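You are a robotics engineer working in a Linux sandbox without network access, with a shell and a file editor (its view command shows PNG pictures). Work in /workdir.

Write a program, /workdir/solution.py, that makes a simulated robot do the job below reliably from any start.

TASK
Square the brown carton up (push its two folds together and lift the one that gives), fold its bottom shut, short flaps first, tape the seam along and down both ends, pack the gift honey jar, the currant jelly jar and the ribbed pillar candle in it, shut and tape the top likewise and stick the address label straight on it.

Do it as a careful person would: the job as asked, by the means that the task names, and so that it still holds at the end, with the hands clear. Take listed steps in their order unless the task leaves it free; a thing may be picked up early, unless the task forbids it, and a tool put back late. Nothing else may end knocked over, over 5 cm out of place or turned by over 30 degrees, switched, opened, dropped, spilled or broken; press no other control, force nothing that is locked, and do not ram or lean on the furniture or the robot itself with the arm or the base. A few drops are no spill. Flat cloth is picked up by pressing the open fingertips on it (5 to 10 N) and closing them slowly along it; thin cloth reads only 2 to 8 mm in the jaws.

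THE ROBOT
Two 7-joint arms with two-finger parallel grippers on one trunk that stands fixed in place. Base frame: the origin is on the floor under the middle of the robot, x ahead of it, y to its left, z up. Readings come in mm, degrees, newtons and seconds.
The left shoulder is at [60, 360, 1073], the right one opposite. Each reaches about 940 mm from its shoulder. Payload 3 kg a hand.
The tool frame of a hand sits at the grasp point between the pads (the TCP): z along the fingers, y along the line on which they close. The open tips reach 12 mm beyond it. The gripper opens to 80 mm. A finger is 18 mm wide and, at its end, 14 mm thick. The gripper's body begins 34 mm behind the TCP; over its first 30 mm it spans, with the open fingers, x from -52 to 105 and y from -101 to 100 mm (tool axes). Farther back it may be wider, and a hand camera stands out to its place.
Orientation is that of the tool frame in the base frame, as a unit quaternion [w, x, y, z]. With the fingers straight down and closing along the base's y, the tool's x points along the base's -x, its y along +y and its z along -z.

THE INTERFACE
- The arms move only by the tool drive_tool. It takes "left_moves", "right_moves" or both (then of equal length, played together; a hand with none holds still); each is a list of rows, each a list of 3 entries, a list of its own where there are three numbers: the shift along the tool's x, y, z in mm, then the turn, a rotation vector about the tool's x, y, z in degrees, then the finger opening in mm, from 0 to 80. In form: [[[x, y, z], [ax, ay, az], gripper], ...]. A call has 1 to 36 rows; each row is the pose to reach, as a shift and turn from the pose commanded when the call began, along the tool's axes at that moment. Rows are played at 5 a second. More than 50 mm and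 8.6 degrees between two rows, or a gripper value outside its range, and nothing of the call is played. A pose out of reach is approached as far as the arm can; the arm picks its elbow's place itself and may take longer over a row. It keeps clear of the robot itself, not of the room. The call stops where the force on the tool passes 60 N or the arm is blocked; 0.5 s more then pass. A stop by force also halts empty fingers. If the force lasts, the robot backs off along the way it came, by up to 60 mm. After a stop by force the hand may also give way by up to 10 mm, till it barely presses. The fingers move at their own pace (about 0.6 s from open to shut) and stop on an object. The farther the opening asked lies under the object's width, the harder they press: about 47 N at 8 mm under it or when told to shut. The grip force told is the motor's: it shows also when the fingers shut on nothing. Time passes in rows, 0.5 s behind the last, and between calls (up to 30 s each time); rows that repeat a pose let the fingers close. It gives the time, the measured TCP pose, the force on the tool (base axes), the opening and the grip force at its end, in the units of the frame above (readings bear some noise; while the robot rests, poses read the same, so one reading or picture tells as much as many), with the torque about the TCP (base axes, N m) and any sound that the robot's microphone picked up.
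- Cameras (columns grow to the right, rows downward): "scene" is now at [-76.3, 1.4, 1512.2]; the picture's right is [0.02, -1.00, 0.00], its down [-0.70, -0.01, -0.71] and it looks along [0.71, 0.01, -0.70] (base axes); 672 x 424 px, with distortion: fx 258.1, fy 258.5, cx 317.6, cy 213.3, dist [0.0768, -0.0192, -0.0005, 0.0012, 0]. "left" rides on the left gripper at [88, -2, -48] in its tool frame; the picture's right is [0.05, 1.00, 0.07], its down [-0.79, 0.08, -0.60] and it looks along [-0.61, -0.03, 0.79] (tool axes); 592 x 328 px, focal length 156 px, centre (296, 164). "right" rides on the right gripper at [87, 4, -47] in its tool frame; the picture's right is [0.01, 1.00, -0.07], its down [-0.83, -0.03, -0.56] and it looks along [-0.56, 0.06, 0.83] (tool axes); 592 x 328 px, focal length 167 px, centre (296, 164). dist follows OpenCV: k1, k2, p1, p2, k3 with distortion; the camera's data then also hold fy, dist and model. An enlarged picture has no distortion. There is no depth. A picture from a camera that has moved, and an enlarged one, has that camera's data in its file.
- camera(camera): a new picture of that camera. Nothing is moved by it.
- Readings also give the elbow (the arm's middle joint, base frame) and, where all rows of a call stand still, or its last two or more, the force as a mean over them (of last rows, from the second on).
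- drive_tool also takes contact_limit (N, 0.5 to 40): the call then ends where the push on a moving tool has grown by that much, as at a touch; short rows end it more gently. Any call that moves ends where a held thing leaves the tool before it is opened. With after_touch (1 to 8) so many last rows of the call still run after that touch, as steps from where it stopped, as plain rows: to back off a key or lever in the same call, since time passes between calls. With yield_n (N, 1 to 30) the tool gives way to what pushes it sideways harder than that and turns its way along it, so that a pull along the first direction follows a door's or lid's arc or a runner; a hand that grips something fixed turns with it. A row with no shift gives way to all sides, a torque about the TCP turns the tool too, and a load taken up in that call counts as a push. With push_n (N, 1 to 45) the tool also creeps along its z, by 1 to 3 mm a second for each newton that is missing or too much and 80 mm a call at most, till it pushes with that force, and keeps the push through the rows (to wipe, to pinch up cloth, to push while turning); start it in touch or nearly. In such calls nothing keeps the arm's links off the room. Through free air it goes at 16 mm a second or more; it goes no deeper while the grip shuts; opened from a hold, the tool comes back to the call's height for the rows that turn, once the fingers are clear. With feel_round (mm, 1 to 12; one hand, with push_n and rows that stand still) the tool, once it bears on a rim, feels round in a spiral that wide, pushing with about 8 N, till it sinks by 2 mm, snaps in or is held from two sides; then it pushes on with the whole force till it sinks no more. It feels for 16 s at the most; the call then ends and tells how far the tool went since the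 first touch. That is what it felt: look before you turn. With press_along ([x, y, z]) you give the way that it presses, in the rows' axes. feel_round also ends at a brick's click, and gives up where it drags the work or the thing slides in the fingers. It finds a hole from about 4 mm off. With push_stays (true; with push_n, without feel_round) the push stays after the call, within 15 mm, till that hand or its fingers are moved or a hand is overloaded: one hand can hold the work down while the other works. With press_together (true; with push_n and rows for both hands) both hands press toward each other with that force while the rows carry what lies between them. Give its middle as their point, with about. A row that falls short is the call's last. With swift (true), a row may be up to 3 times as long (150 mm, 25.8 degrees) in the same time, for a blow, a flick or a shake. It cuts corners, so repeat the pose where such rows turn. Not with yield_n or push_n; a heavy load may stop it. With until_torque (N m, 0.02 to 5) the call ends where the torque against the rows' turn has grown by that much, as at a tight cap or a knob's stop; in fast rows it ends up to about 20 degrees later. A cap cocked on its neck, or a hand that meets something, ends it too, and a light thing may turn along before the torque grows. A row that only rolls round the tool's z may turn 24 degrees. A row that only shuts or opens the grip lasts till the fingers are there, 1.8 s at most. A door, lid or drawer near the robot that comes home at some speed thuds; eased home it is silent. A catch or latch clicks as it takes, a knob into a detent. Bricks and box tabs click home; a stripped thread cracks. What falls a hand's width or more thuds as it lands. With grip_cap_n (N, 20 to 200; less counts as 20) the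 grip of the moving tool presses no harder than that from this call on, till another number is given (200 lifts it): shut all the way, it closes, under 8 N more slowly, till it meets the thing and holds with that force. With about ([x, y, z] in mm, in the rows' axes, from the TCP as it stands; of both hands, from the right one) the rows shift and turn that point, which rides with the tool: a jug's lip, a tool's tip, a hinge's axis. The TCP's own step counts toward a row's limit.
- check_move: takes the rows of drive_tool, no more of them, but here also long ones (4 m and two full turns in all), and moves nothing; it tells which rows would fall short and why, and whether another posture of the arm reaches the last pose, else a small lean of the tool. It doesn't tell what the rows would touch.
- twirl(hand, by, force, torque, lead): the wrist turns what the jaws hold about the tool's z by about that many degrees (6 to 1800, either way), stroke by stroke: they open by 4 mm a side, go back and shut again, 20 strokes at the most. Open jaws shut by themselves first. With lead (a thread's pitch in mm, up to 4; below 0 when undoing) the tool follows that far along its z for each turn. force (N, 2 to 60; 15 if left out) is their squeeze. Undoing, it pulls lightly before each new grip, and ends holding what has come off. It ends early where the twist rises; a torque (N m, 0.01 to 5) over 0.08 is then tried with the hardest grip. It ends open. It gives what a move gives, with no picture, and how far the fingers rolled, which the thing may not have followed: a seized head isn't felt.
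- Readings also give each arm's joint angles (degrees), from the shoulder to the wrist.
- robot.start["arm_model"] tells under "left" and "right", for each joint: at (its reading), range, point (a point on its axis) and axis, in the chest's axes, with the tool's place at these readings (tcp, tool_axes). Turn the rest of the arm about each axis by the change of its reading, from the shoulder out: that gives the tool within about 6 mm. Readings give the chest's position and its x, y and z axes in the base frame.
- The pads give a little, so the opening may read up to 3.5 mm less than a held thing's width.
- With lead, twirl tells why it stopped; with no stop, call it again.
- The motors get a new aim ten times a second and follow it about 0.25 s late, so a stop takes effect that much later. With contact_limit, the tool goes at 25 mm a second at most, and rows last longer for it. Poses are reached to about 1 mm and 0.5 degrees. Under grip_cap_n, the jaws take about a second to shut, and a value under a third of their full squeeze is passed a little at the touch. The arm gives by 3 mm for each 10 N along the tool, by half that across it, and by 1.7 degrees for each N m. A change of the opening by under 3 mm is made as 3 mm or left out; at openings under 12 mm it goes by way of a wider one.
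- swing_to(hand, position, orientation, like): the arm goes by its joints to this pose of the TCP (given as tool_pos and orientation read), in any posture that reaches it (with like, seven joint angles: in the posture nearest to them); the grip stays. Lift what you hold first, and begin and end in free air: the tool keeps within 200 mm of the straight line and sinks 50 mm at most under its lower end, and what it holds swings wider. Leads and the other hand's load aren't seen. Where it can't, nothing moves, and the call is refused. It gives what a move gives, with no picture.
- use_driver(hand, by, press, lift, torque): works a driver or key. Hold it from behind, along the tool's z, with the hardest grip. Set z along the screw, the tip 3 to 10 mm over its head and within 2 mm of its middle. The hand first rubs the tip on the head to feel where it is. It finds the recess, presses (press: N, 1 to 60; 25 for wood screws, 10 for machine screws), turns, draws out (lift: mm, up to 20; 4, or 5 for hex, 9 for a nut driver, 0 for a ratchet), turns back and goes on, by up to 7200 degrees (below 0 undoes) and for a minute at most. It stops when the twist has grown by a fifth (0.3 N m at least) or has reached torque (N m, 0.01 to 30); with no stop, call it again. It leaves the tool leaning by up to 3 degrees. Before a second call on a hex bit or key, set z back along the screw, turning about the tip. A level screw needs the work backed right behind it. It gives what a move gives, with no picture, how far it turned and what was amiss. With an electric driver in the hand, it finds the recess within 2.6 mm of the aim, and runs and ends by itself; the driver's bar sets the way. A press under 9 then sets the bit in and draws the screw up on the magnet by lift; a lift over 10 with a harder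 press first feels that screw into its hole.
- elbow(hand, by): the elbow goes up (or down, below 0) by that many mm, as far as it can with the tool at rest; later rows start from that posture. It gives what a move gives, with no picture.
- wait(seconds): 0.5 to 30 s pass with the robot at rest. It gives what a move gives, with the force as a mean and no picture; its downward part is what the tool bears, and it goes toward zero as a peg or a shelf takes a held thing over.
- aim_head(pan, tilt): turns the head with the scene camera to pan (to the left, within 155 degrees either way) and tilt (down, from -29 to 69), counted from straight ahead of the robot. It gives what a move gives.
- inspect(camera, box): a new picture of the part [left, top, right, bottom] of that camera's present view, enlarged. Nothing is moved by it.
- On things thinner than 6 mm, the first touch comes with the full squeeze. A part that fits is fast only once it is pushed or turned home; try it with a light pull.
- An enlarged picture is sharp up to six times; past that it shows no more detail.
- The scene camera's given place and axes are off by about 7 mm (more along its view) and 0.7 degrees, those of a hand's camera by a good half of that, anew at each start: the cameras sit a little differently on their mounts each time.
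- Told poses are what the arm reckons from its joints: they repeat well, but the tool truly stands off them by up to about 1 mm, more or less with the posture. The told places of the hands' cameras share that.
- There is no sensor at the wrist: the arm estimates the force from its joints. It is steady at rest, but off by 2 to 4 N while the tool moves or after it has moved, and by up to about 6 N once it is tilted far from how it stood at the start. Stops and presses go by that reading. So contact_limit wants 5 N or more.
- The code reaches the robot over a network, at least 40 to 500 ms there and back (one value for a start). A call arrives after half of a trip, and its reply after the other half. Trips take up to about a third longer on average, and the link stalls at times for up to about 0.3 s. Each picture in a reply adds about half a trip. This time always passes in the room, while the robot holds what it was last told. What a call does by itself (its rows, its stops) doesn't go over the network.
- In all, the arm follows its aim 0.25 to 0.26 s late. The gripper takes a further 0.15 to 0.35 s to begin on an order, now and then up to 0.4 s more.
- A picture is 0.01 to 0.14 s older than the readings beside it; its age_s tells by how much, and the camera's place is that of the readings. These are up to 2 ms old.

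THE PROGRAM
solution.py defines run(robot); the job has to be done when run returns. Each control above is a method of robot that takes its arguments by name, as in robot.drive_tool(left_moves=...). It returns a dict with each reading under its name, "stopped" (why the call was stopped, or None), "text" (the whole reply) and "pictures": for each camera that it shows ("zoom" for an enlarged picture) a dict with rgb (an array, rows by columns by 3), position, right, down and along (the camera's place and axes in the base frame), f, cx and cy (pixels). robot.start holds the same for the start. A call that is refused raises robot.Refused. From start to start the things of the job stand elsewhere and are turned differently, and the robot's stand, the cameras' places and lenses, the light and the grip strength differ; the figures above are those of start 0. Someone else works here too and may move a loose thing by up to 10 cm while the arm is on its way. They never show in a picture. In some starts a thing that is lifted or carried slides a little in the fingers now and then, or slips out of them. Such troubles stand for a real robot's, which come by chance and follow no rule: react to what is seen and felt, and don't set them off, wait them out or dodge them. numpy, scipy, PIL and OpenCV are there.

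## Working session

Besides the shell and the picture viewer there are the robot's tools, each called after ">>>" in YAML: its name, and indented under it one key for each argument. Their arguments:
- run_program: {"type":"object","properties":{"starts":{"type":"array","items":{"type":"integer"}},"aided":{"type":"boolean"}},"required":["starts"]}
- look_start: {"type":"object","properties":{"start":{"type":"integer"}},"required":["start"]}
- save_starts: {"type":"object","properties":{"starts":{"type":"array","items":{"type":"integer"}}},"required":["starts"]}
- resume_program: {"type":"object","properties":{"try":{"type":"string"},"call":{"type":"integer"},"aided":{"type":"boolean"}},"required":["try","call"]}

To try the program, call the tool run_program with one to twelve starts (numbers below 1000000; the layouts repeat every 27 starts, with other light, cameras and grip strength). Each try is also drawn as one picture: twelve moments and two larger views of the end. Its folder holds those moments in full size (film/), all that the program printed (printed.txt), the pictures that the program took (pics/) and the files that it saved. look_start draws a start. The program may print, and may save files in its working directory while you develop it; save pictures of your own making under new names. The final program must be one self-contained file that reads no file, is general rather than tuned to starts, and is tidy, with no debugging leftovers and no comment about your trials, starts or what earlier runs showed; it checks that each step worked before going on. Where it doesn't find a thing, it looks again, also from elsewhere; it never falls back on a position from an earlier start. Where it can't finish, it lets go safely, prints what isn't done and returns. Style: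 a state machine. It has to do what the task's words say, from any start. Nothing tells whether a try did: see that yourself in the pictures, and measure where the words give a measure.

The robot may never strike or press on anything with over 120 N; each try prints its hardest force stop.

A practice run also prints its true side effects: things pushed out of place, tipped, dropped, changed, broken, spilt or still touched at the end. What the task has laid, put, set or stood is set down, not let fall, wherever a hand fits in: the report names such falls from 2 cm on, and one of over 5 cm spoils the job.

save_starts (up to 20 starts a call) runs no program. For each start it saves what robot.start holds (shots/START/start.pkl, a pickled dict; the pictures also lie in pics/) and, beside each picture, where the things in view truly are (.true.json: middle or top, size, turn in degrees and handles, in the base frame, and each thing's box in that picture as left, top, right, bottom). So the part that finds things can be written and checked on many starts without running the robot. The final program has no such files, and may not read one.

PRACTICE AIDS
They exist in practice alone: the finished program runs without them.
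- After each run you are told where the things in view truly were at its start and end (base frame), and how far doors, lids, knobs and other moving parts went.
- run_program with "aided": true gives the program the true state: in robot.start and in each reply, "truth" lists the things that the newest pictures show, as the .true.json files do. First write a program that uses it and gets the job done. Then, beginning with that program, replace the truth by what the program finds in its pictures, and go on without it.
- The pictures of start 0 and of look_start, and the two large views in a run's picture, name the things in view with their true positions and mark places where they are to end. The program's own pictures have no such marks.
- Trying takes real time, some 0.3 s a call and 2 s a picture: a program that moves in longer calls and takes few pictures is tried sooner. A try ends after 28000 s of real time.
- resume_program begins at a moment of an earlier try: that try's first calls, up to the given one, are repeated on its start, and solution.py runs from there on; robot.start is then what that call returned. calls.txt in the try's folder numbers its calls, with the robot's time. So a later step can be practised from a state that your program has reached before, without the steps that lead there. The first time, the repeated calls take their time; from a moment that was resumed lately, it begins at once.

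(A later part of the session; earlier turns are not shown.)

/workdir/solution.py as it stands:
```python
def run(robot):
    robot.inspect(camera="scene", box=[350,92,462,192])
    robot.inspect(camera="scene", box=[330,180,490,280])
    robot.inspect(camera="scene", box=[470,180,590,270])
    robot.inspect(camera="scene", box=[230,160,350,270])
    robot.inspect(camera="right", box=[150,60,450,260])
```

View /workdir/runs/003_start1/pics/001_zoom.png

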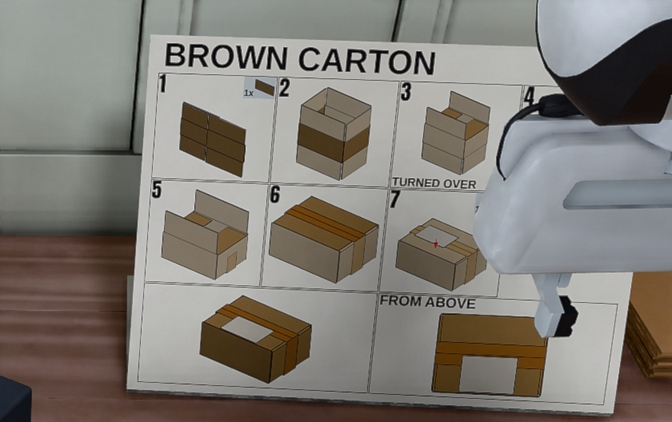

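View /workdir/runs/003_start1/pics/002_zoom.png

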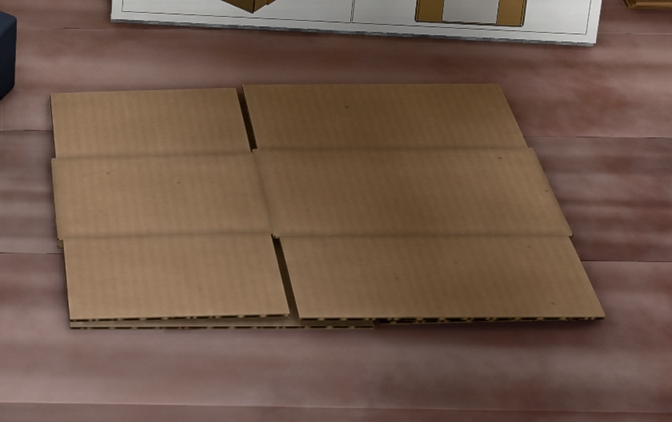

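View /workdir/runs/003_start1/pics/003_zoom.png

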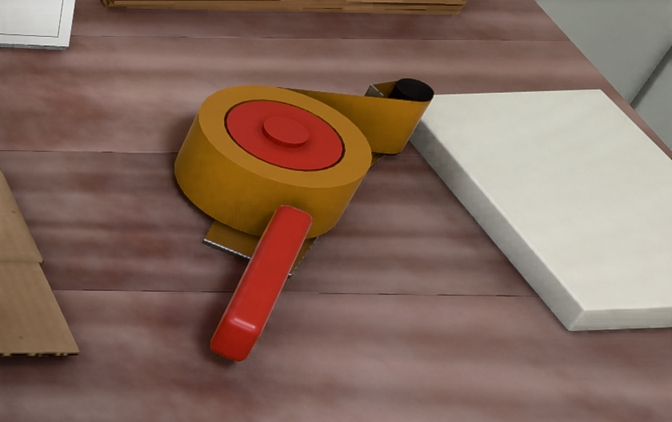

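View /workdir/runs/003_start1/pics/004_zoom.png

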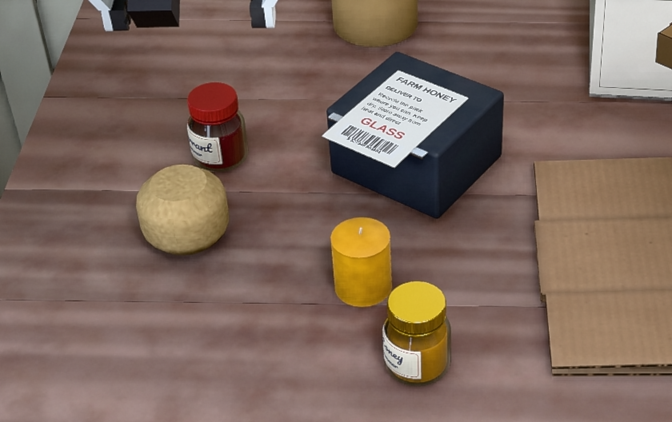

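View /workdir/runs/003_start1/film.png

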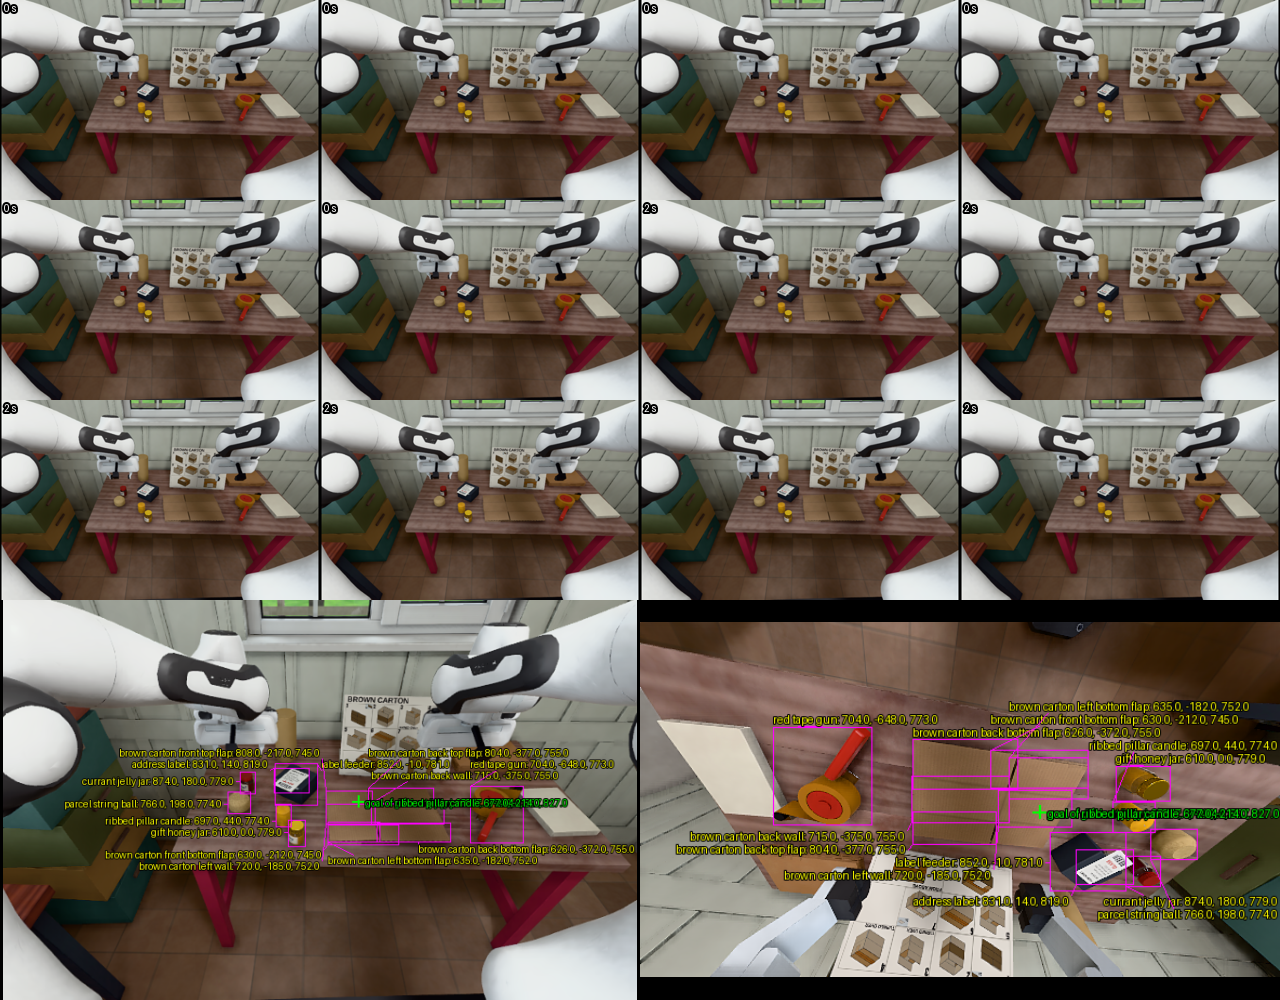

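```bash
mkdir -p /workdir/dev; cd /workdir; cat > dev/lib0.py <<'E'
import numpy as np, json, math, pickle
from scipy.spatial.transform import Rotation as Rot
A=np.array
def unit(v):
    v=A(v,float); return v/np.linalg.norm(v)
def rot(axis,deg): return Rot.from_rotvec(unit(axis)*math.radians(deg)).as_matrix()
def Rz(d): return rot([0,0,1],d)
def frame(z,y=None,x=None):
    z=unit(z)
    if y is not None:
        y=A(y,float); y=unit(y-z*(y@z)); x=np.cross(y,z)
    else:
        x=A(x,float); x=unit(x-z*(x@z)); y=np.cross(z,x)
    return np.column_stack([x,y,z])
DOWN=frame([0,0,-1],[0,1,0])
def q2R(q): return Rot.from_quat([q[1],q[2],q[3],q[0]]).as_matrix()
def R2q(R):
    q=Rot.from_matrix(R).as_quat(); return [float(q[3]),float(q[0]),float(q[1]),float(q[2])]
def rvec(R): return np.degrees(Rot.from_matrix(R).as_rotvec())
def fromrv(v): return Rot.from_rotvec(np.radians(v)).as_matrix()
class Bot:
    def __init__(s,robot):
        s.r=robot; s.st=dict(robot.start); s.cmd={}; s.grip={}; s.n=0
        for h in('left','right'):
            s.sync(h); s.grip[h]=min(80.,max(0.,s.st[h+'_finger_gap']))
    def pose(s,h): return A(s.st[h+'_tool_pos'],float),q2R(s.st[h+'_orientation'])
    def force(s,h): return A(s.st[h+'_force'],float)
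    def gap(s,h): return s.st[h+'_finger_gap']
    def sync(s,h): s.cmd[h]=s.pose(h)
    def call(s,name,**k):
        o=getattr(s.r,name)(**k); s.n+=1
        s.st.update({a:b for a,b in o.items()}); s.last=o
        return o
    def show(s,tag=''):
        o=s.st
        out=f"[{s.n}] {tag} t={o['clock']:.1f}"
        for h in('left','right'):
            out+=f" | {h[0]} p={np.round(o[h+'_tool_pos'],1).tolist()} F={o[h+'_force']} g={o[h+'_finger_gap']}"
        if s.last.get('stopped'): out+=' STOP '+str(s.last['stopped'])
        print(out)
    def rows(s,h,poses):
        p0,R0=s.cmd[h]
        return [[[float(x) for x in R0.T@(p-p0)],[float(x) for x in rvec(R0.T@R)],float(g)] for p,R,g in poses]
    def move(s,left=None,right=None,step=40.,turn=7.5,hold=0,**k):
        """left/right: list of (p,R,g) waypoints (None keeps)."""
        W={h:w for h,w in(('left',left),('right',right)) if w is not None}
        n=max(len(w) for w in W.values())
        cur={h:(s.cmd[h][0],s.cmd[h][1],s.grip[h]) for h in W}; out={h:[] for h in W}
        for i in range(n):
            nx={}; m=1
            for h,w in W.items():
                t=w[min(i,len(w)-1)]; t=tuple(t)+(None,)*(3-len(t))
                t=tuple(c if a is None else a for a,c in zip(t,cur[h])); t=(A(t[0],float),t[1],t[2]); nx[h]=t
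                m=max(m,math.ceil(np.linalg.norm(t[0]-cur[h][0])/step-1e-6),math.ceil(np.linalg.norm(rvec(cur[h][1].T@t[1]))/turn-1e-6))
            for h in W:
                a,b=cur[h],nx[h]; v=rvec(a[1].T@b[1])
                for j in range(1,m+1): out[h].append((a[0]+(b[0]-a[0])*j/m,a[1]@fromrv(v*j/m),b[2]))
            cur=nx
        for h in W: out[h]+= [out[h][-1]]*hold
        N=len(out[h]); i=0
        while i<N:
            j=min(N,i+20 if N-i>36 else N)
            while any(np.linalg.norm(rvec(s.cmd[h][1].T@out[h][q][1]))>170 for h in W for q in range(i,j)): j-=1
            o=s.call('drive_tool',**{h+'_moves':s.rows(h,out[h][i:j]) for h in W},**k)
            if o['stopped']:
                for h in W: s.sync(h); s.grip[h]=out[h][i][2]
                return o
            for h in W: s.cmd[h]=out[h][j-1][:2]; s.grip[h]=out[h][j-1][2]
            i=j
        return o
    def go(s,h,p=None,R=None,g=None,**k): return s.move(**{h:[(p,R,g)]},**k)
    def swing(s,h,p,R,like=None):
        k={} if like is None else {'like':[float(x) for x in like]}
        o=s.call('swing_to',hand=h,position=[float(x) for x in p],orientation=R2q(R),**k); s.sync(h); return o
    def truth(s):
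        t=s.st.get('truth',[])
        if isinstance(t,dict): t=t.get('things',t)
        return {x['name']:x for x in t}
E
cat > dev/e.py <<'E'
def run(robot):
    b=Bot(robot)
    print(type(robot.start.get('truth')), str(robot.start.get('truth'))[:300])
    o=b.move(left=[([560,450,1100],DOWN)],right=[([680,-640,960],DOWN)])
    print(o['text']); print(o.keys(), o['pictures'].keys())
    b.call('inspect',camera='scene',box=[350,92,462,192])
    o=b.call('camera',camera='right'); print(o['text'])
    b.call('inspect',camera='right',box=[176,80,416,220])
    b.call('inspect',camera='scene',box=[440,120,640,270])
    for yaw,pos in ((-60,[640,-560,900]),(60,[640,-740,900])):
        b.go('right',pos,Rz(yaw)@DOWN); b.show()
        b.call('inspect',camera='right',box=[146,70,446,240])
    b.go('right',[600,-400,1000],DOWN)
    b.go('left',[800,10,930],Rz(-30)@DOWN); b.show()
    b.call('inspect',camera='left',box=[146,70,446,240])
    b.call('inspect',camera='scene',box=[230,100,390,220])
E
cat dev/lib0.py dev/e.py > solution.py
```

```text
(no output)
```

>>> run_program:
  starts: [1]
  aided: true

```text
start 1: the program ran to its end; ended at 19 s after 13 calls; force stops 0; side effects: none; picture: runs/004_start1/film.png
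truly, at the start (base frame, mm): brown carton middle [719.0, -215.0, 745.0], turned -92.0 degrees; gift honey jar middle [610.0, 0.0, 779.0], turned -150.0 degrees; brown carton inside top [677.0, -214.0, 827.0], turned -92.0 degrees; currant jelly jar middle [874.0, 180.0, 779.0], turned -144.0 degrees; ribbed pillar candle middle [697.0, 44.0, 774.0], turned -92.0 degrees; address label middle [831.0, 14.0, 819.0], turned -125.0 degrees; parcel string ball middle [766.0, 198.0, 774.0], turned -38.0 degrees; brown carton back bottom flap middle [626.0, -372.0, 755.0], turned to 0.0 degrees (shut 90.0, open 0.0); brown carton back wall middle [715.0, -375.0, 755.0], turned to 178.0 degrees (shut 90.0, open 0.0); label feeder middle [852.0, -1.0, 781.0], turned -125.0 degrees; brown carton front bottom flap middle [630.0, -212.0, 745.0], turned to 0.0 degrees (shut 90.0, open 0.0); brown carton left bottom flap middle [635.0, -182.0, 752.0], turned to 0.0 degrees (shut 90.0, open 0.0); brown carton back top flap middle [804.0, -377.0, 755.0], turned to 0.0 degrees (shut 90.0, open 0.0); brown carton left wall middle [720.0, -185.0, 752.0], turned to 2.0 degrees (shut 90.0, open 0.0); red tape gun middle [704.0, -648.0, 773.0], turned -39.0 degrees; brown carton front top flap middle [808.0, -217.0, 745.0], turned to 0.0 degrees (shut 90.0, open 0.0)
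truly, at the end (base frame, mm): brown carton middle [719.0, -215.0, 745.0], turned -92.0 degrees; gift honey jar middle [610.0, 0.0, 779.0], turned -150.0 degrees; brown carton inside top [677.0, -214.0, 827.0], turned -92.0 degrees; currant jelly jar middle [874.0, 180.0, 779.0], turned -144.0 degrees; ribbed pillar candle middle [697.0, 44.0, 774.0], turned -92.0 degrees; address label middle [831.0, 14.0, 819.0], turned -125.0 degrees; label feeder middle [852.0, -1.0, 781.0], turned -125.0 degrees; parcel string ball middle [766.0, 198.0, 774.0], turned -38.0 degrees; brown carton back bottom flap middle [626.0, -372.0, 755.0], turned to 0.0 degrees (shut 90.0, open 0.0); brown carton back wall middle [715.0, -375.0, 755.0], turned to 178.0 degrees (shut 90.0, open 0.0); brown carton left top flap middle [805.0, -187.0, 752.0], turned to 0.0 degrees (shut 90.0, open 0.0); brown carton left wall middle [720.0, -185.0, 752.0], turned to 2.0 degrees (shut 90.0, open 0.0); brown carton front top flap middle [808.0, -217.0, 745.0], turned to 0.0 degrees (shut 90.0, open 0.0); brown paper reel middle [1093.0, 37.0, 844.0], turned -92.0 degrees; brown carton left bottom flap middle [635.0, -182.0, 752.0], turned to 0.0 degrees (shut 90.0, open 0.0); brown carton front bottom flap middle [630.0, -212.0, 745.0], turned to 0.0 degrees (shut 90.0, open 0.0)
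truly, parts that move: brown carton back bottom flap turns from 90 (shut) to 0 (open) degrees: 0 at the start, 0 to 0 on the way, 0 at the end; brown carton back wall turns from 90 (shut) to 0 (open) degrees: 178 at the start, 178 to 178 on the way, 178 at the end; brown carton front bottom flap turns from 90 (shut) to 0 (open) degrees: 0 at the start, 0 to 0 on the way, 0 at the end; brown carton left bottom flap turns from 90 (shut) to 0 (open) degrees: 0 at the start, 0 to 0 on the way, 0 at the end; brown carton back top flap turns from 90 (shut) to 0 (open) degrees: 0 at the start, 0 to 0 on the way, 0 at the end; brown carton left wall turns from 90 (shut) to 0 (open) degrees: 2 at the start, 2 to 2 on the way, 2 at the end; brown carton front top flap turns from 90 (shut) to 0 (open) degrees: 0 at the start, 0 to 0 on the way, 0 at the end; brown carton right bottom flap turns from 90 (shut) to 0 (open) degrees: -0 at the start, -0 to -0 on the way, -0 at the end
<class 'list'> [{'name': 'brown carton', 'centre': [719.0, -215.0, 745.0], 'size': [220.0, 96.0, 4.0], 'yaw': -92.0, 'tilt': 0, 'foot_top_z': [744.0, 747.0]}, {'name': 'gift honey jar', 'centre': [610.0, 0.0, 779.0], 'size': [52.0, 52.0, 70.0], 'yaw': -150.0, 'tilt': 0, 'foot_top_z': [744.0, 814.0]}, {'name': 'bro
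clock: 2.6
left_tool_pos: [559.9, 450.5, 1100.3]
left_orientation: [0.001, 0.0, 1.0, 0.0]
left_force: [-0.1, -0.7, 0.3]
left_torque: [0.21, -0.22, -0.03]
left_finger_gap: 80.1
left_grasp_force: 0.1
left_joint angles: [-0.5, -8.2, -9.3, 123.5, -1.4, 64.5, -9.2]
left_elbow: [96.1, 373.8, 1396.9]
right_tool_pos: [680.3, -639.9, 959.7]
right_orientation: [-0.001, 0.001, 1.0, 0.001]
right_force: [0.8, -1.0, 0.3]
right_torque: [0.04, 0.15, 0.06]
right_finger_gap: 80.1
right_grasp_force: 0.0
right_joint angles: [-18.0, 29.5, -7.5, 93.9, 4.5, 57.0, -26.8]
right_elbow: [272.0, -439.9, 1308.0]
left joints allow a turn about the tool's z of: [200.0, -130.0]
right joints allow a turn about the tool's z of: [170.0, -210.0]
chest position: [0.1, -0.0, 1072.8]
chest axes: [[1.0, 0.0001, 0.0], [-0.0001, 1.0, 0.0001], [0.0, -0.0001, 1.0]]
head pan, tilt: [-2.0, 42.9]
dict_keys(['stopped', 'text', 'clock', 'left_tool_pos', 'left_orientation', 'left_force', 'left_torque', 'left_finger_gap', 'left_grasp_force', 'left_joint angles', 'left_elbow', 'right_tool_pos', 'right_orientation', 'right_force', 'right_torque', 'right_finger_gap', 'right_grasp_force', 'right_joint angles', 'right_elbow', "left joints allow a turn about the tool's z of", "right joints allow a turn about the tool's z of", 'chest position', 'chest axes', 'head pan, tilt', 'truth', 'pictures']) dict_keys([])
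taken
[6]  t=6.5 | l p=[560.2, 450.1, 1100.2] F=[0.2, 0.0, 0.2] g=80.1 | r p=[640.5, -559.2, 900.4] F=[0.1, 0.3, 0.0] g=80.1
[8]  t=10.8 | l p=[560.2, 450.1, 1100.1] F=[0.8, 0.2, -0.3] g=80.1 | r p=[640.5, -739.7, 900.6] F=[0.6, 0.5, 0.2] g=80.1
[11]  t=18.4 | l p=[790.8, 25.1, 935.3] F=[0.1, 0.9, 0.7] g=80.1 | r p=[600.3, -401.1, 1000.0] F=[0.1, 1.0, 0.2] g=80.1
```

```bash
cd /workdir; d=$(ls -d runs/* | tail -1); cat $d/printed.txt; ls $d/pics | grep png; cat $d/calls.txt
```

```text
<class 'list'> [{'name': 'brown carton', 'centre': [719.0, -215.0, 745.0], 'size': [220.0, 96.0, 4.0], 'yaw': -92.0, 'tilt': 0, 'foot_top_z': [744.0, 747.0]}, {'name': 'gift honey jar', 'centre': [610.0, 0.0, 779.0], 'size': [52.0, 52.0, 70.0], 'yaw': -150.0, 'tilt': 0, 'foot_top_z': [744.0, 814.0]}, {'name': 'bro
clock: 2.6
left_tool_pos: [559.9, 450.5, 1100.3]
left_orientation: [0.001, 0.0, 1.0, 0.0]
left_force: [-0.1, -0.7, 0.3]
left_torque: [0.21, -0.22, -0.03]
left_finger_gap: 80.1
left_grasp_force: 0.1
left_joint angles: [-0.5, -8.2, -9.3, 123.5, -1.4, 64.5, -9.2]
left_elbow: [96.1, 373.8, 1396.9]
right_tool_pos: [680.3, -639.9, 959.7]
right_orientation: [-0.001, 0.001, 1.0, 0.001]
right_force: [0.8, -1.0, 0.3]
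right_torque: [0.04, 0.15, 0.06]
right_finger_gap: 80.1
right_grasp_force: 0.0
right_joint angles: [-18.0, 29.5, -7.5, 93.9, 4.5, 57.0, -26.8]
right_elbow: [272.0, -439.9, 1308.0]
left joints allow a turn about the tool's z of: [200.0, -130.0]
right joints allow a turn about the tool's z of: [170.0, -210.0]
chest position: [0.1, -0.0, 1072.8]
chest axes: [[1.0, 0.0001, 0.0], [-0.0001, 1.0, 0.0001], [0.0, -0.0001, 1.0]]
head pan, tilt: [-2.0, 42.9]
dict_keys(['stopped', 'text', 'clock', 'left_tool_pos', 'left_orientation', 'left_force', 'left_torque', 'left_finger_gap', 'left_grasp_force', 'left_joint angles', 'left_elbow', 'right_tool_pos', 'right_orientation', 'right_force', 'right_torque', 'right_finger_gap', 'right_grasp_force', 'right_joint angles', 'right_elbow', "left joints allow a turn about the tool's z of", "right joints allow a turn about the tool's z of", 'chest position', 'chest axes', 'head pan, tilt', 'truth', 'pictures']) dict_keys([])
taken
[6]  t=6.5 | l p=[560.2, 450.1, 1100.2] F=[0.2, 0.0, 0.2] g=80.1 | r p=[640.5, -559.2, 900.4] F=[0.1, 0.3, 0.0] g=80.1
[8]  t=10.8 | l p=[560.2, 450.1, 1100.1] F=[0.8, 0.2, -0.3] g=80.1 | r p=[640.5, -739.7, 900.6] F=[0.6, 0.5, 0.2] g=80.1
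[11]  t=18.4 | l p=[790.8, 25.1, 935.3] F=[0.1, 0.9, 0.7] g=80.1 | r p=[600.3, -401.1, 1000.0] F=[0.1, 1.0, 0.2] g=80.1
000_left.png
000_right.png
000_scene.png
002_zoom.png
003_right.png
004_zoom.png
005_zoom.png
008_zoom.png
010_zoom.png
014_zoom.png
015_zoom.png
1 2.6 s drive_tool
2 2.9 s inspect
3 3.2 s camera
4 3.6 s inspect
5 3.9 s inspect
6 6.5 s drive_tool
7 6.8 s inspect
8 10.8 s drive_tool
9 11.1 s inspect
10 14.5 s drive_tool
11 18.4 s drive_tool
12 18.6 s inspect
13 18.9 s inspect
```

```bash
cd /workdir; cat > dev/mont.py <<'E'
#!/usr/bin/env python3
"""mont.py [-c cols] [-w width] files/ids... -> /tmp/m.png (ids are picture numbers in the latest run)"""
import sys,glob,os
from PIL import Image,ImageDraw
a=sys.argv[1:]; cols=2; w=672; run=sorted(glob.glob('/workdir/runs/*'),key=lambda s:int(os.path.basename(s).split('_')[0]))[-1]; out='/tmp/m.png'
while a and a[0].startswith('-'):
    if a[0]=='-c': cols=int(a[1])
    if a[0]=='-w': w=int(a[1])
    if a[0]=='-o': out=a[1]
    if a[0]=='-r': run=glob.glob('/workdir/runs/%03d_*'%int(a[1]))[0]
    a=a[2:]
fs=[]
allp=sorted(glob.glob(run+'/pics/*.png'),key=lambda s:int(os.path.basename(s).split('_')[0]))
for x in a:
    if x=='all': fs+=[f for f in allp if not os.path.basename(f).startswith('000')]
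    elif x.startswith('last'): fs+=allp[-int(x[4:]):]
    elif x.isdigit(): fs+=sorted(glob.glob(run+'/pics/%03d_*.png'%int(x)))
    elif os.path.exists(x): fs.append(x)
    else: fs+=sorted(glob.glob(run+'/'+x))
ims=[]
for f in fs:
    im=Image.open(f).convert('RGB'); im=im.resize((w,int(im.height*w/im.width)),Image.LANCZOS)
    d=ImageDraw.Draw(im); t=os.path.basename(f)[:-4]; d.rectangle([0,0,6*len(t)+4,11],fill='black'); d.text((2,0),t,fill='yellow'); ims.append(im)
rows=[ims[i:i+cols] for i in range(0,len(ims),cols)]
M=Image.new('RGB',(w*min(cols,len(ims)),sum(max(i.height for i in r) for r in rows))); y=0
for r in rows:
    for k,i in enumerate(r): M.paste(i,(k*w,y))
    y+=max(i.height for i in r)
M.save(out); print(run,M.size,[os.path.basename(f) for f in fs])
E
chmod +x dev/mont.py; dev/mont.py all
```

```text
/workdir/runs/004_start1 (1344, 1638) ['002_zoom.png', '003_right.png', '004_zoom.png', '005_zoom.png', '008_zoom.png', '010_zoom.png', '014_zoom.png', '015_zoom.png']
```

View /tmp/m.png

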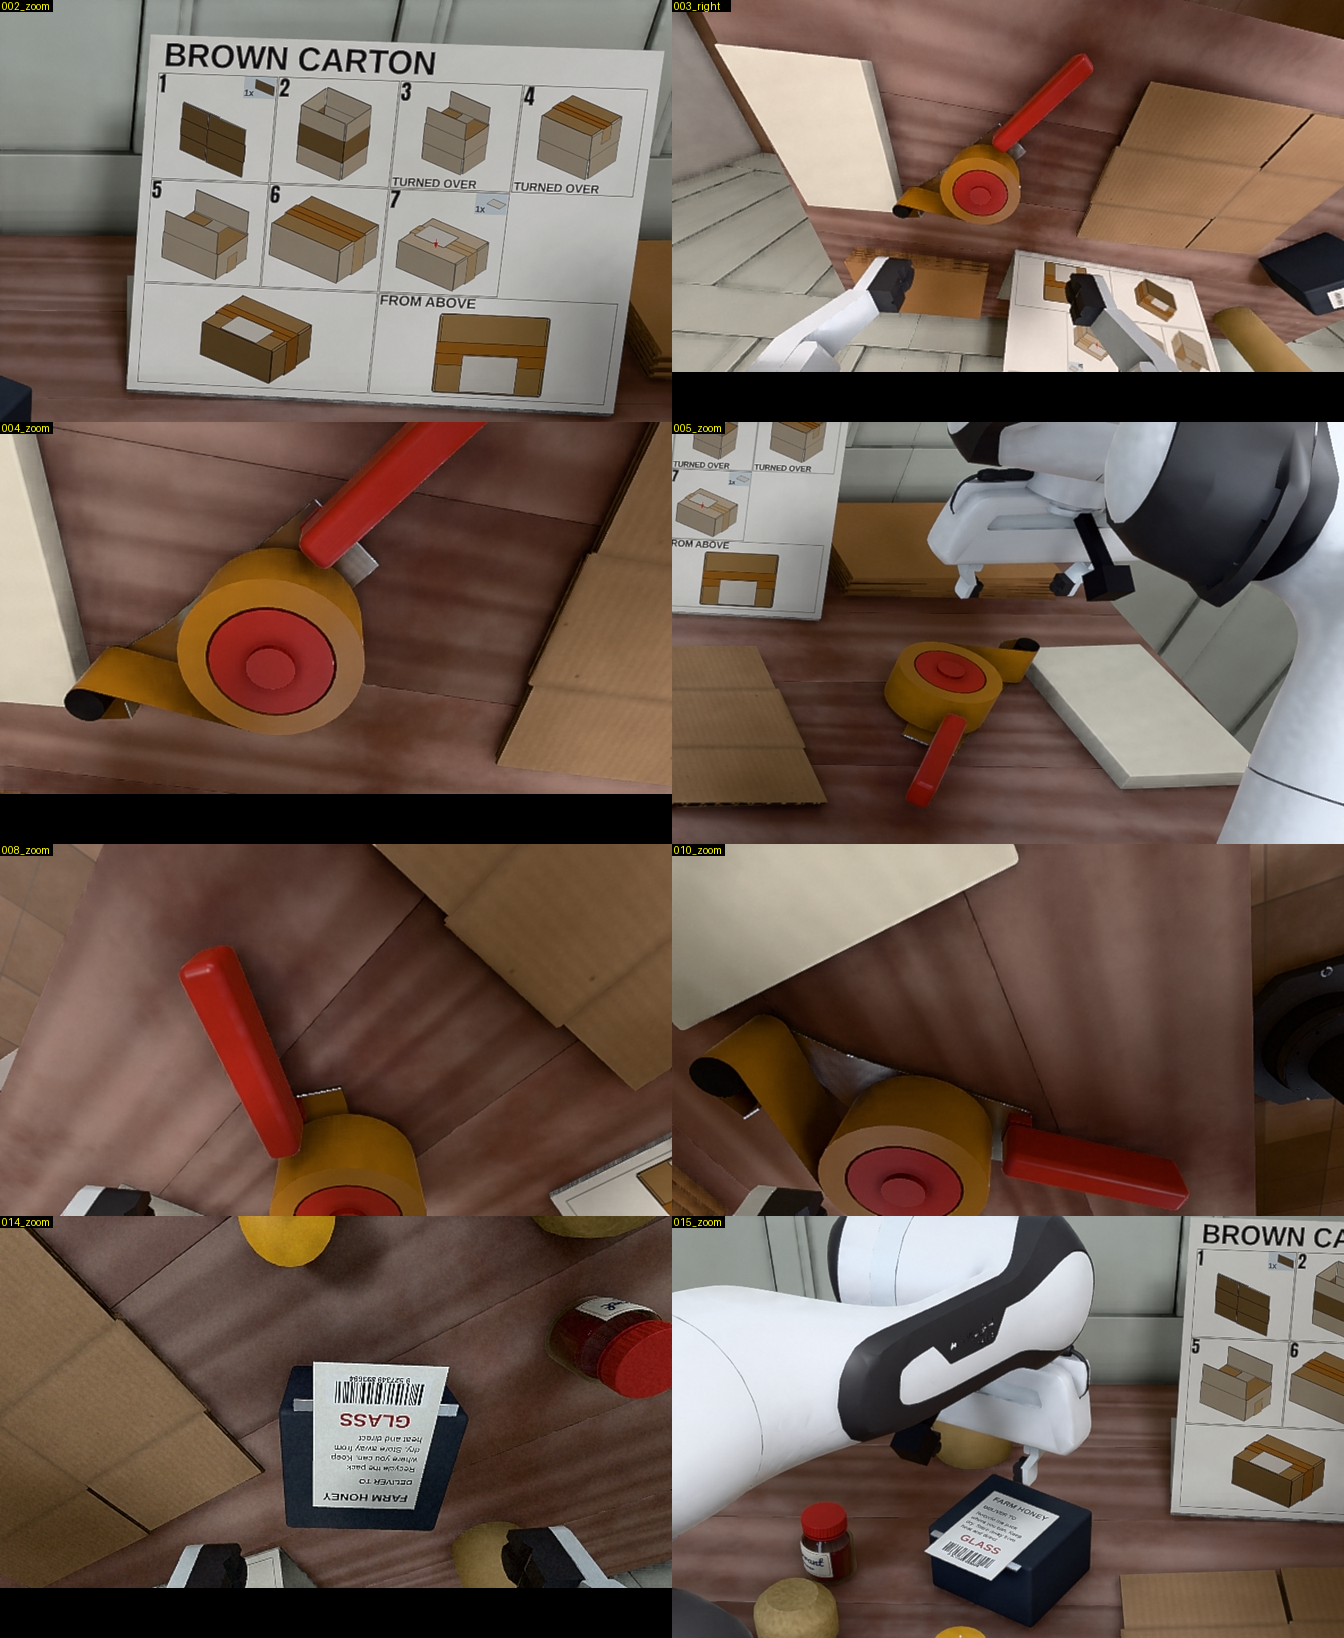

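```bash
cd /workdir; cat >> dev/lib0.py <<'E'
    def mount(s,h):
        P=s.r.start['pictures'][h]; p,R=A(s.r.start[h+'_tool_pos'],float),q2R(s.r.start[h+'_orientation'])
        return R.T@(P['position']-p), R.T@np.column_stack([P['right'],P['down'],P['along']])
    def campose(s,h,eye,target,xdir):
        """tool pose which puts the hand camera at eye looking at target, tool x roughly along xdir"""
        t,C=s.mount(h); z=unit(A(target,float)-eye); F=frame(z,x=xdir); G=frame(C[:,2],x=[1,0,0])
        R=F@G.T; return A(eye,float)-R@t,R
    def zoom(s,cam,pt,half):
        if cam=='scene': P=s.scene if hasattr(s,'scene') else s.r.start['pictures']['scene']; c=P['position']; C=np.column_stack([P['right'],P['down'],P['along']]); W,H=672,424
        else:
            t,C=s.mount(cam); p,R=s.pose(cam); c=p+R@t; C=R@C; P=s.r.start['pictures'][cam]; W,H=592,328
        q=C.T@(A(pt,float)-c); u=P['cx']+P['f']*q[0]/q[2]; v=P['cy']+P['f']*q[1]/q[2]; w=P['f']*half/q[2]; hh=w*H/W
        box=[max(0,u-w),max(0,v-hh),min(W,u+w),min(H,v+hh)]
        return s.call('inspect',camera=cam,box=[int(x) for x in box])['pictures']['zoom']
E
cat > dev/e.py <<'E'
def run(robot):
    b=Bot(robot)
    b.move(left=[([560,450,1100],DOWN)],right=[([680,-640,1000],DOWN)])
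    rl=A([812,-745,773.])
    for eye,tg,xd,half in (([690,-650,1060],[700,-650,773],[-1,0,0],220),([770,-720,990],[790,-735,773],[-1,0,0],110),
            ([670,-790,950],rl,[-1,0,0],80),([740,-620,950],rl,[-.6,.8,0],80)):
        p,R=b.campose('right',A(eye,float),tg,xd); print(p.round(),R[:,2].round(2))
        b.go('right',p,R); b.show(); b.zoom('right',tg,half)
E
cat dev/lib0.py dev/e.py > solution.py
```

```text
(no output)
```

>>> run_program:
  starts: [1]

```text
start 1: the program ran to its end; ended at 13 s after 9 calls; force stops 0; side effects: none; picture: runs/005_start1/film.png
truly, at the start (base frame, mm): brown carton middle [719.0, -215.0, 745.0], turned -92.0 degrees; gift honey jar middle [610.0, 0.0, 779.0], turned -150.0 degrees; brown carton inside top [677.0, -214.0, 827.0], turned -92.0 degrees; currant jelly jar middle [874.0, 180.0, 779.0], turned -144.0 degrees; ribbed pillar candle middle [697.0, 44.0, 774.0], turned -92.0 degrees; address label middle [831.0, 14.0, 819.0], turned -125.0 degrees; parcel string ball middle [766.0, 198.0, 774.0], turned -38.0 degrees; brown carton back bottom flap middle [626.0, -372.0, 755.0], turned to 0.0 degrees (shut 90.0, open 0.0); brown carton back wall middle [715.0, -375.0, 755.0], turned to 178.0 degrees (shut 90.0, open 0.0); label feeder middle [852.0, -1.0, 781.0], turned -125.0 degrees; brown carton front bottom flap middle [630.0, -212.0, 745.0], turned to 0.0 degrees (shut 90.0, open 0.0); brown carton left bottom flap middle [635.0, -182.0, 752.0], turned to 0.0 degrees (shut 90.0, open 0.0); brown carton back top flap middle [804.0, -377.0, 755.0], turned to 0.0 degrees (shut 90.0, open 0.0); brown carton left wall middle [720.0, -185.0, 752.0], turned to 2.0 degrees (shut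 90.0, open 0.0); red tape gun middle [704.0, -648.0, 773.0], turned -39.0 degrees; brown carton front top flap middle [808.0, -217.0, 745.0], turned to 0.0 degrees (shut 90.0, open 0.0)
truly, at the end (base frame, mm): 
truly, parts that move: brown carton back bottom flap turns from 90 (shut) to 0 (open) degrees: 0 at the start, 0 to 0 on the way, 0 at the end; brown carton back wall turns from 90 (shut) to 0 (open) degrees: 178 at the start, 178 to 178 on the way, 178 at the end; brown carton front bottom flap turns from 90 (shut) to 0 (open) degrees: 0 at the start, 0 to 0 on the way, 0 at the end; brown carton left bottom flap turns from 90 (shut) to 0 (open) degrees: 0 at the start, 0 to 0 on the way, 0 at the end; brown carton back top flap turns from 90 (shut) to 0 (open) degrees: 0 at the start, 0 to 0 on the way, 0 at the end; brown carton left wall turns from 90 (shut) to 0 (open) degrees: 2 at the start, 2 to 2 on the way, 2 at the end; brown carton front top flap turns from 90 (shut) to 0 (open) degrees: 0 at the start, 0 to 0 on the way, 0 at the end
[ 745. -648.  974.] [-0.48 -0.06 -0.87]
[2]  t=5.0 | l p=[560.7, 448.9, 1099.9] F=[-0.6, 0.0, 0.0] g=80.1 | r p=[727.5, -646.2, 980.5] F=[0.6, 0.8, -1.1] g=80.1
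[ 830. -724.  907.] [-0.43 -0.13 -0.89]
[4]  t=6.2 | l p=[560.6, 448.9, 1099.8] F=[-0.7, 0.1, 0.0] g=80.1 | r p=[727.1, -646.5, 979.6] F=[0.4, 0.3, -0.8] g=80.1
[ 765. -779.  914.] [ 0.12  0.18 -0.98]
[6]  t=9.4 | l p=[560.6, 449.3, 1100.0] F=[-0.1, 0.0, 0.3] g=80.1 | r p=[663.3, -700.5, 976.7] F=[0.0, 0.4, -0.2] g=80.1
[ 796. -698.  914.] [-0.05 -0.21 -0.98]
[8]  t=12.8 | l p=[560.8, 449.2, 1100.0] F=[0.0, -0.4, 0.1] g=80.1 | r p=[692.5, -620.9, 985.9] F=[-0.4, -0.2, -0.3] g=80.1
```

```bash
cd /workdir; dev/mont.py all
```

```text
/workdir/runs/005_start1 (1344, 744) ['003_zoom.png', '006_zoom.png', '008_zoom.png', '011_zoom.png']
```

View /tmp/m.png

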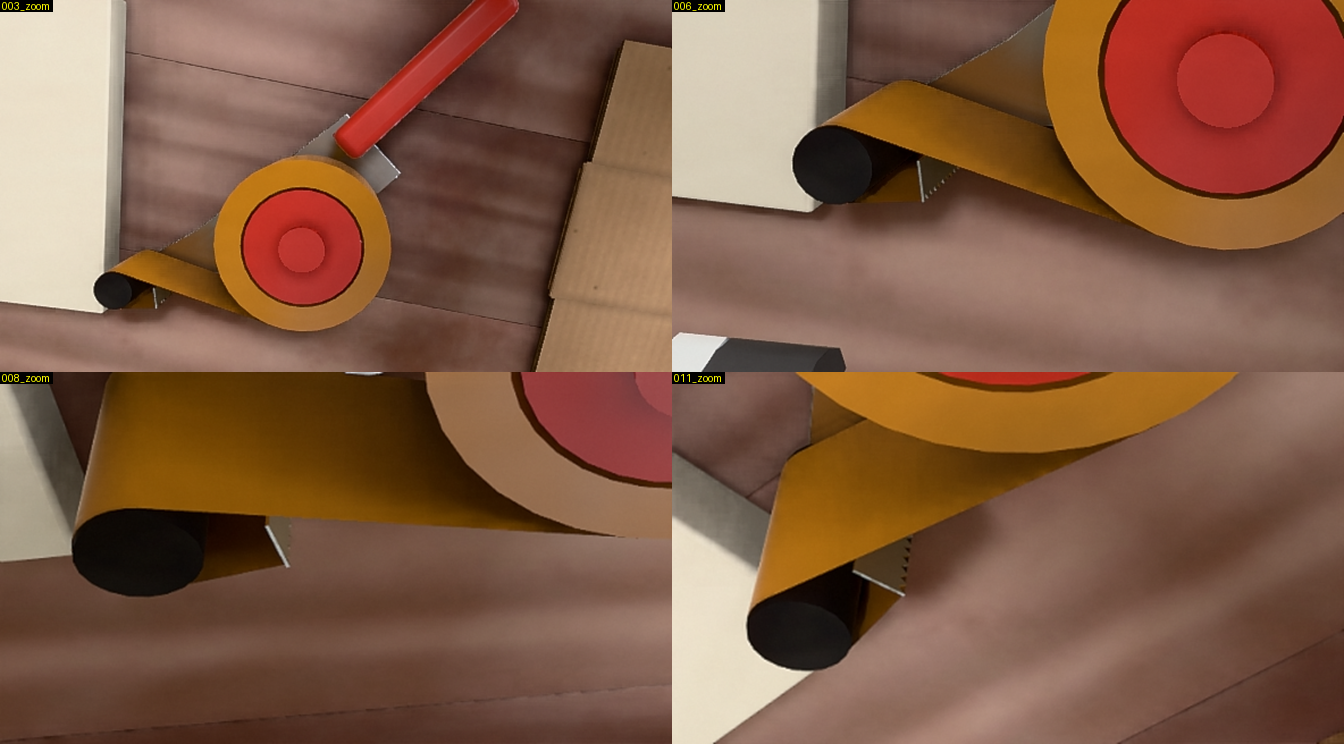

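```bash
cd /workdir; cat > dev/cam.py <<'E'
import json,numpy as np,cv2,glob
A=np.array
def load(run,n):
    f=glob.glob('/workdir/runs/%03d_*/pics/%03d_*.json'%(run,n)); f=[x for x in f if 'true' not in x][0]
    P=json.load(open(f)); P['rgb']=cv2.imread(f[:-5]+'.png')[:,:,::-1].copy()
    for k in('position','right','down','along'): P[k]=A(P[k],float)
    return P
def ray(P,u,v):
    d=P['right']*(u-P['cx'])/P['f']+P['down']*(v-P['cy'])/P.get('fy',P['f'])+P['along']; return d/np.linalg.norm(d)
def hit(P,u,v,z):
    d=ray(P,u,v); return P['position']+d*(z-P['position'][2])/d[2]
def tri(obs):
    M=np.zeros((3,3));b=np.zeros(3)
    for P,u,v in obs:
        d=ray(P,u,v); Q=np.eye(3)-np.outer(d,d); M+=Q; b+=Q@P['position']
    return np.linalg.solve(M,b)
def proj(P,X):
    q=(A(X,float)-P['position'])@np.column_stack([P['right'],P['down'],P['along']])
    x,y=q[...,0]/q[...,2],q[...,1]/q[...,2]
    if 'dist' in P:
        k1,k2,p1,p2,k3=P['dist']; r=x*x+y*y; s=1+k1*r+k2*r*r+k3*r**3
        x,y=x*s+2*p1*x*y+p2*(r+2*x*x),y*s+p1*(r+2*y*y)+2*p2*x*y
    return np.stack([P['cx']+P['f']*x,P['cy']+P.get('fy',P['f'])*y],-1)
def rect(P,o,ex,ey,xr,yr,s):
    xs=np.arange(xr[0],xr[1],1/s); ys=np.arange(yr[1],yr[0],-1/s); X,Y=np.meshgrid(xs,ys)
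    uv=proj(P,A(o)+X[...,None]*A(ex)+Y[...,None]*A(ey)).astype(np.float32)
    return cv2.remap(P['rgb'],uv[...,0],uv[...,1],cv2.INTER_LINEAR)
E
cat > /tmp/g.py <<'E'
import sys; sys.path.insert(0,'/workdir/dev')
from cam import *
k=592/672
P3,P6,P8,P11=[load(5,n) for n in(3,6,8,11)]
a=np.radians(-39); ex=A([np.cos(a),np.sin(a),0]); ey=A([-np.sin(a),np.cos(a),0]); o=A([704,-648,744.])
def G(X): return np.round([(X-o)@ex,(X-o)@ey,X[2]-744],1)
print('roller',G(tri([(P3,113*k,290*k),(P6,160*k,164*k),(P8,138*k,(552-372)*k),(P11,127*k,(633-372)*k)])))
print('blade tip',G(tri([(P6,251*k,201*k),(P8,288*k,(567-372)*k),(P11,233*k,(595-372)*k)])))
print('blade root',G(tri([(P6,246*k,160*k),(P8,267*k,(527-372)*k),(P11,182*k,(572-372)*k)])))
print('hub',G(tri([(P3,301*k,249*k),(P6,553*k,80*k)])))
ims=[]
for z in(52,41):
    im=rect(P3,o+[0,0,z],ex,ey,(-170,170),(-70,80),3.5).copy()
    for x in range(-160,170,20):
        cv2.line(im,(int((x+170)*3.5),0),(int((x+170)*3.5),600),(0,255,255),1); cv2.putText(im,str(x),(int((x+170)*3.5)+2,12),0,.4,(255,255,255))
    for y in range(-60,80,20):
        cv2.line(im,(0,int((80-y)*3.5)),(1200,int((80-y)*3.5)),(0,255,255),1); cv2.putText(im,str(y),(2,int((80-y)*3.5)-2),0,.4,(255,255,255))
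    ims.append(im)
cv2.imwrite('/tmp/m.png',np.vstack(ims)[:,:,::-1])
E
python3 /tmp/g.py
```

```text
roller [142.8 -56.4  50.8]
blade tip [131.3 -29.3  51.1]
blade root [122.4 -39.2  51.6]
hub [-11.8 -18.3 237.1]
```

View /tmp/m.png

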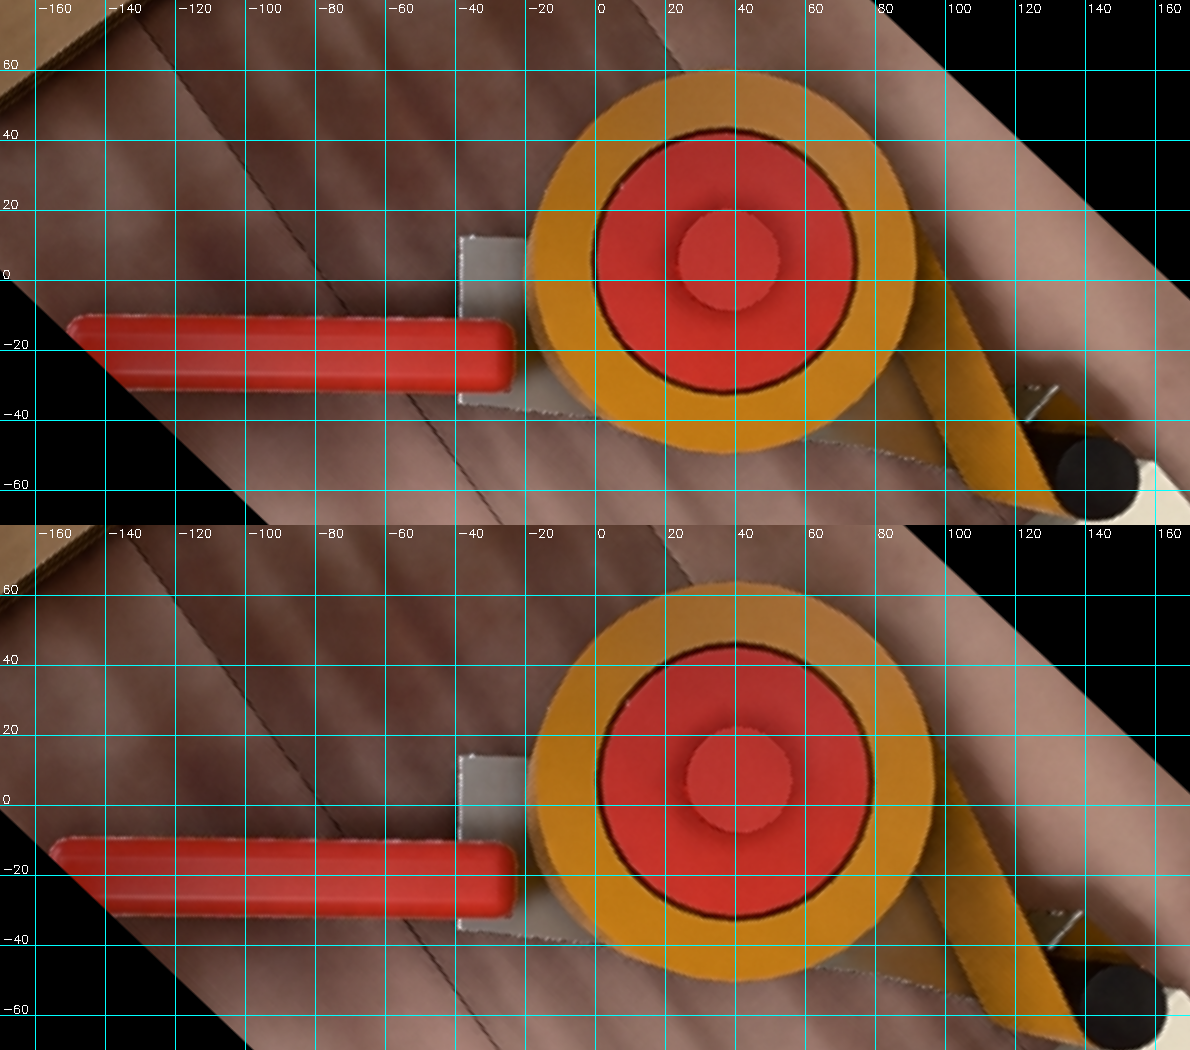

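```bash
cd /workdir; cat > dev/kin.py <<'E'
import numpy as np,pickle,sys
sys.path.insert(0,'/workdir/dev')
from lib0 import *
class Kin:
    def __init__(s,m,chest):
        s.at=A(m['at']); s.lim=A(m['range']); s.pt=A(m['point'])+chest; s.ax=A([unit(a) for a in m['axis']]); s.tcp=A(m['tcp'])+chest
        U,_,V=np.linalg.svd(A(m['tool_axes']).T); s.R=U@V
    def fk(s,q):
        Rs=Rot.from_rotvec(s.ax*np.radians(q-s.at)[:,None]).as_matrix()
        R=np.eye(3);t=np.zeros(3);P=[];Z=[]
        for i in range(7):
            P.append(R@s.pt[i]+t);Z.append(R@s.ax[i]); t=t+R@(s.pt[i]-Rs[i]@s.pt[i]); R=R@Rs[i]
        return R@s.tcp+t,R@s.R,A(P),A(Z)
    def ik(s,p,R,q,it=60,margin=3):
        q=A(q,float).copy()
        for _ in range(it):
            c,C,P,Z=s.fk(q); e=np.r_[p-c,300*Rot.from_matrix(R@C.T).as_rotvec()]
            if np.linalg.norm(e)<.3: break
            J=np.vstack([np.cross(Z,c-P).T,300*Z.T]); w=np.ones(7)
            for _ in range(3):
                Jw=J*w; d=np.degrees(w*(Jw.T@np.linalg.solve(Jw@Jw.T+200*np.eye(6),e)))
                d*=min(1,15/np.abs(d).max()); bad=((q+d<s.lim[:,0]+margin)|(q+d>s.lim[:,1]-margin))&(w>0)
                if not bad.any(): break
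                w[bad]=0
            q=np.clip(q+d,s.lim[:,0]+margin,s.lim[:,1]-margin)
        return q,np.linalg.norm(e)
st=pickle.load(open('/workdir/shots/1/start.pkl','rb'))
K={h:Kin(st['arm_model'][h],A(st['chest position'])) for h in('left','right')}
def best(h,p,R,n=8,seed=0):
    k=K[h]; rng=np.random.default_rng(seed); out=[]
    for i in range(n):
        q0=k.at if i==0 else k.at+rng.normal(0,1,7)*[40,30,50,30,70,40,80]
        q,e=k.ik(A(p,float),R,np.clip(q0,k.lim[:,0]+5,k.lim[:,1]-5))
        if e<1: out.append(q)
    return out
if __name__=='__main__':
    np.set_printoptions(suppress=True,precision=0,linewidth=200)
    print(K['right'].fk(np.zeros(7))[2])
    for name,R,z in(('down',DOWN,750),('down',DOWN,850),('down',DOWN,1000)):
        print(name,z)
        for y in(-360,-160,40,240):
            xs=[x for x in range(300,1000,20) if K['right'].ik(A([x,y,z]),R,K['right'].at)[1]<1]
            print(y,xs[:1],xs[-1:])
E
python3 dev/kin.py
python3 - <<'E'
import sys; sys.path.insert(0,'/workdir/dev')
from cam import *
import pickle
ims=[]
for s in range(20):
    st=pickle.load(open(f'/workdir/shots/{s}/start.pkl','rb')); P=st['pictures']['scene']
    T={t['name']:t for c in['scene','left','right'] for t in json.load(open(f'/workdir/shots/{s}/pics/000_{c}.true.json'))['things']}
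    z=T['brown carton inside']['top'][2]-83
    im=rect(P,[0,0,z],[0,-1,0],[1,0,0],(-550,950),(400,1200),.25).copy()
    cv2.putText(im,f"{s} z={z:.0f}",(3,14),0,.5,(255,255,0),1)
    for x in(500,700,900): cv2.circle(im,(int(550*.25),int((1200-x)*.25)),2,(0,255,255),-1)
    ims.append(im)
cv2.imwrite('/tmp/m.png',np.vstack([np.hstack(ims[i:i+4]) for i in range(0,20,4)])[:,:,::-1])
E
```

```text
[[  60. -360. 1073.]
 [  60. -360. 1073.]
 [  60. -360. 1389.]
 [ 143. -360. 1389.]
 [  60. -360. 1773.]
 [  60. -360. 1773.]
 [ -28. -360. 1880.]]
down 750
-360 [300] [840]
-160 [300] [820]
40 [300] [740]
240 [300] [580]
down 850
-360 [340] [860]
-160 [300] [840]
40 [300] [760]
240 [300] [600]
down 1000
-360 [300] [840]
-160 [300] [820]
40 [300] [740]
240 [300] [580]
```

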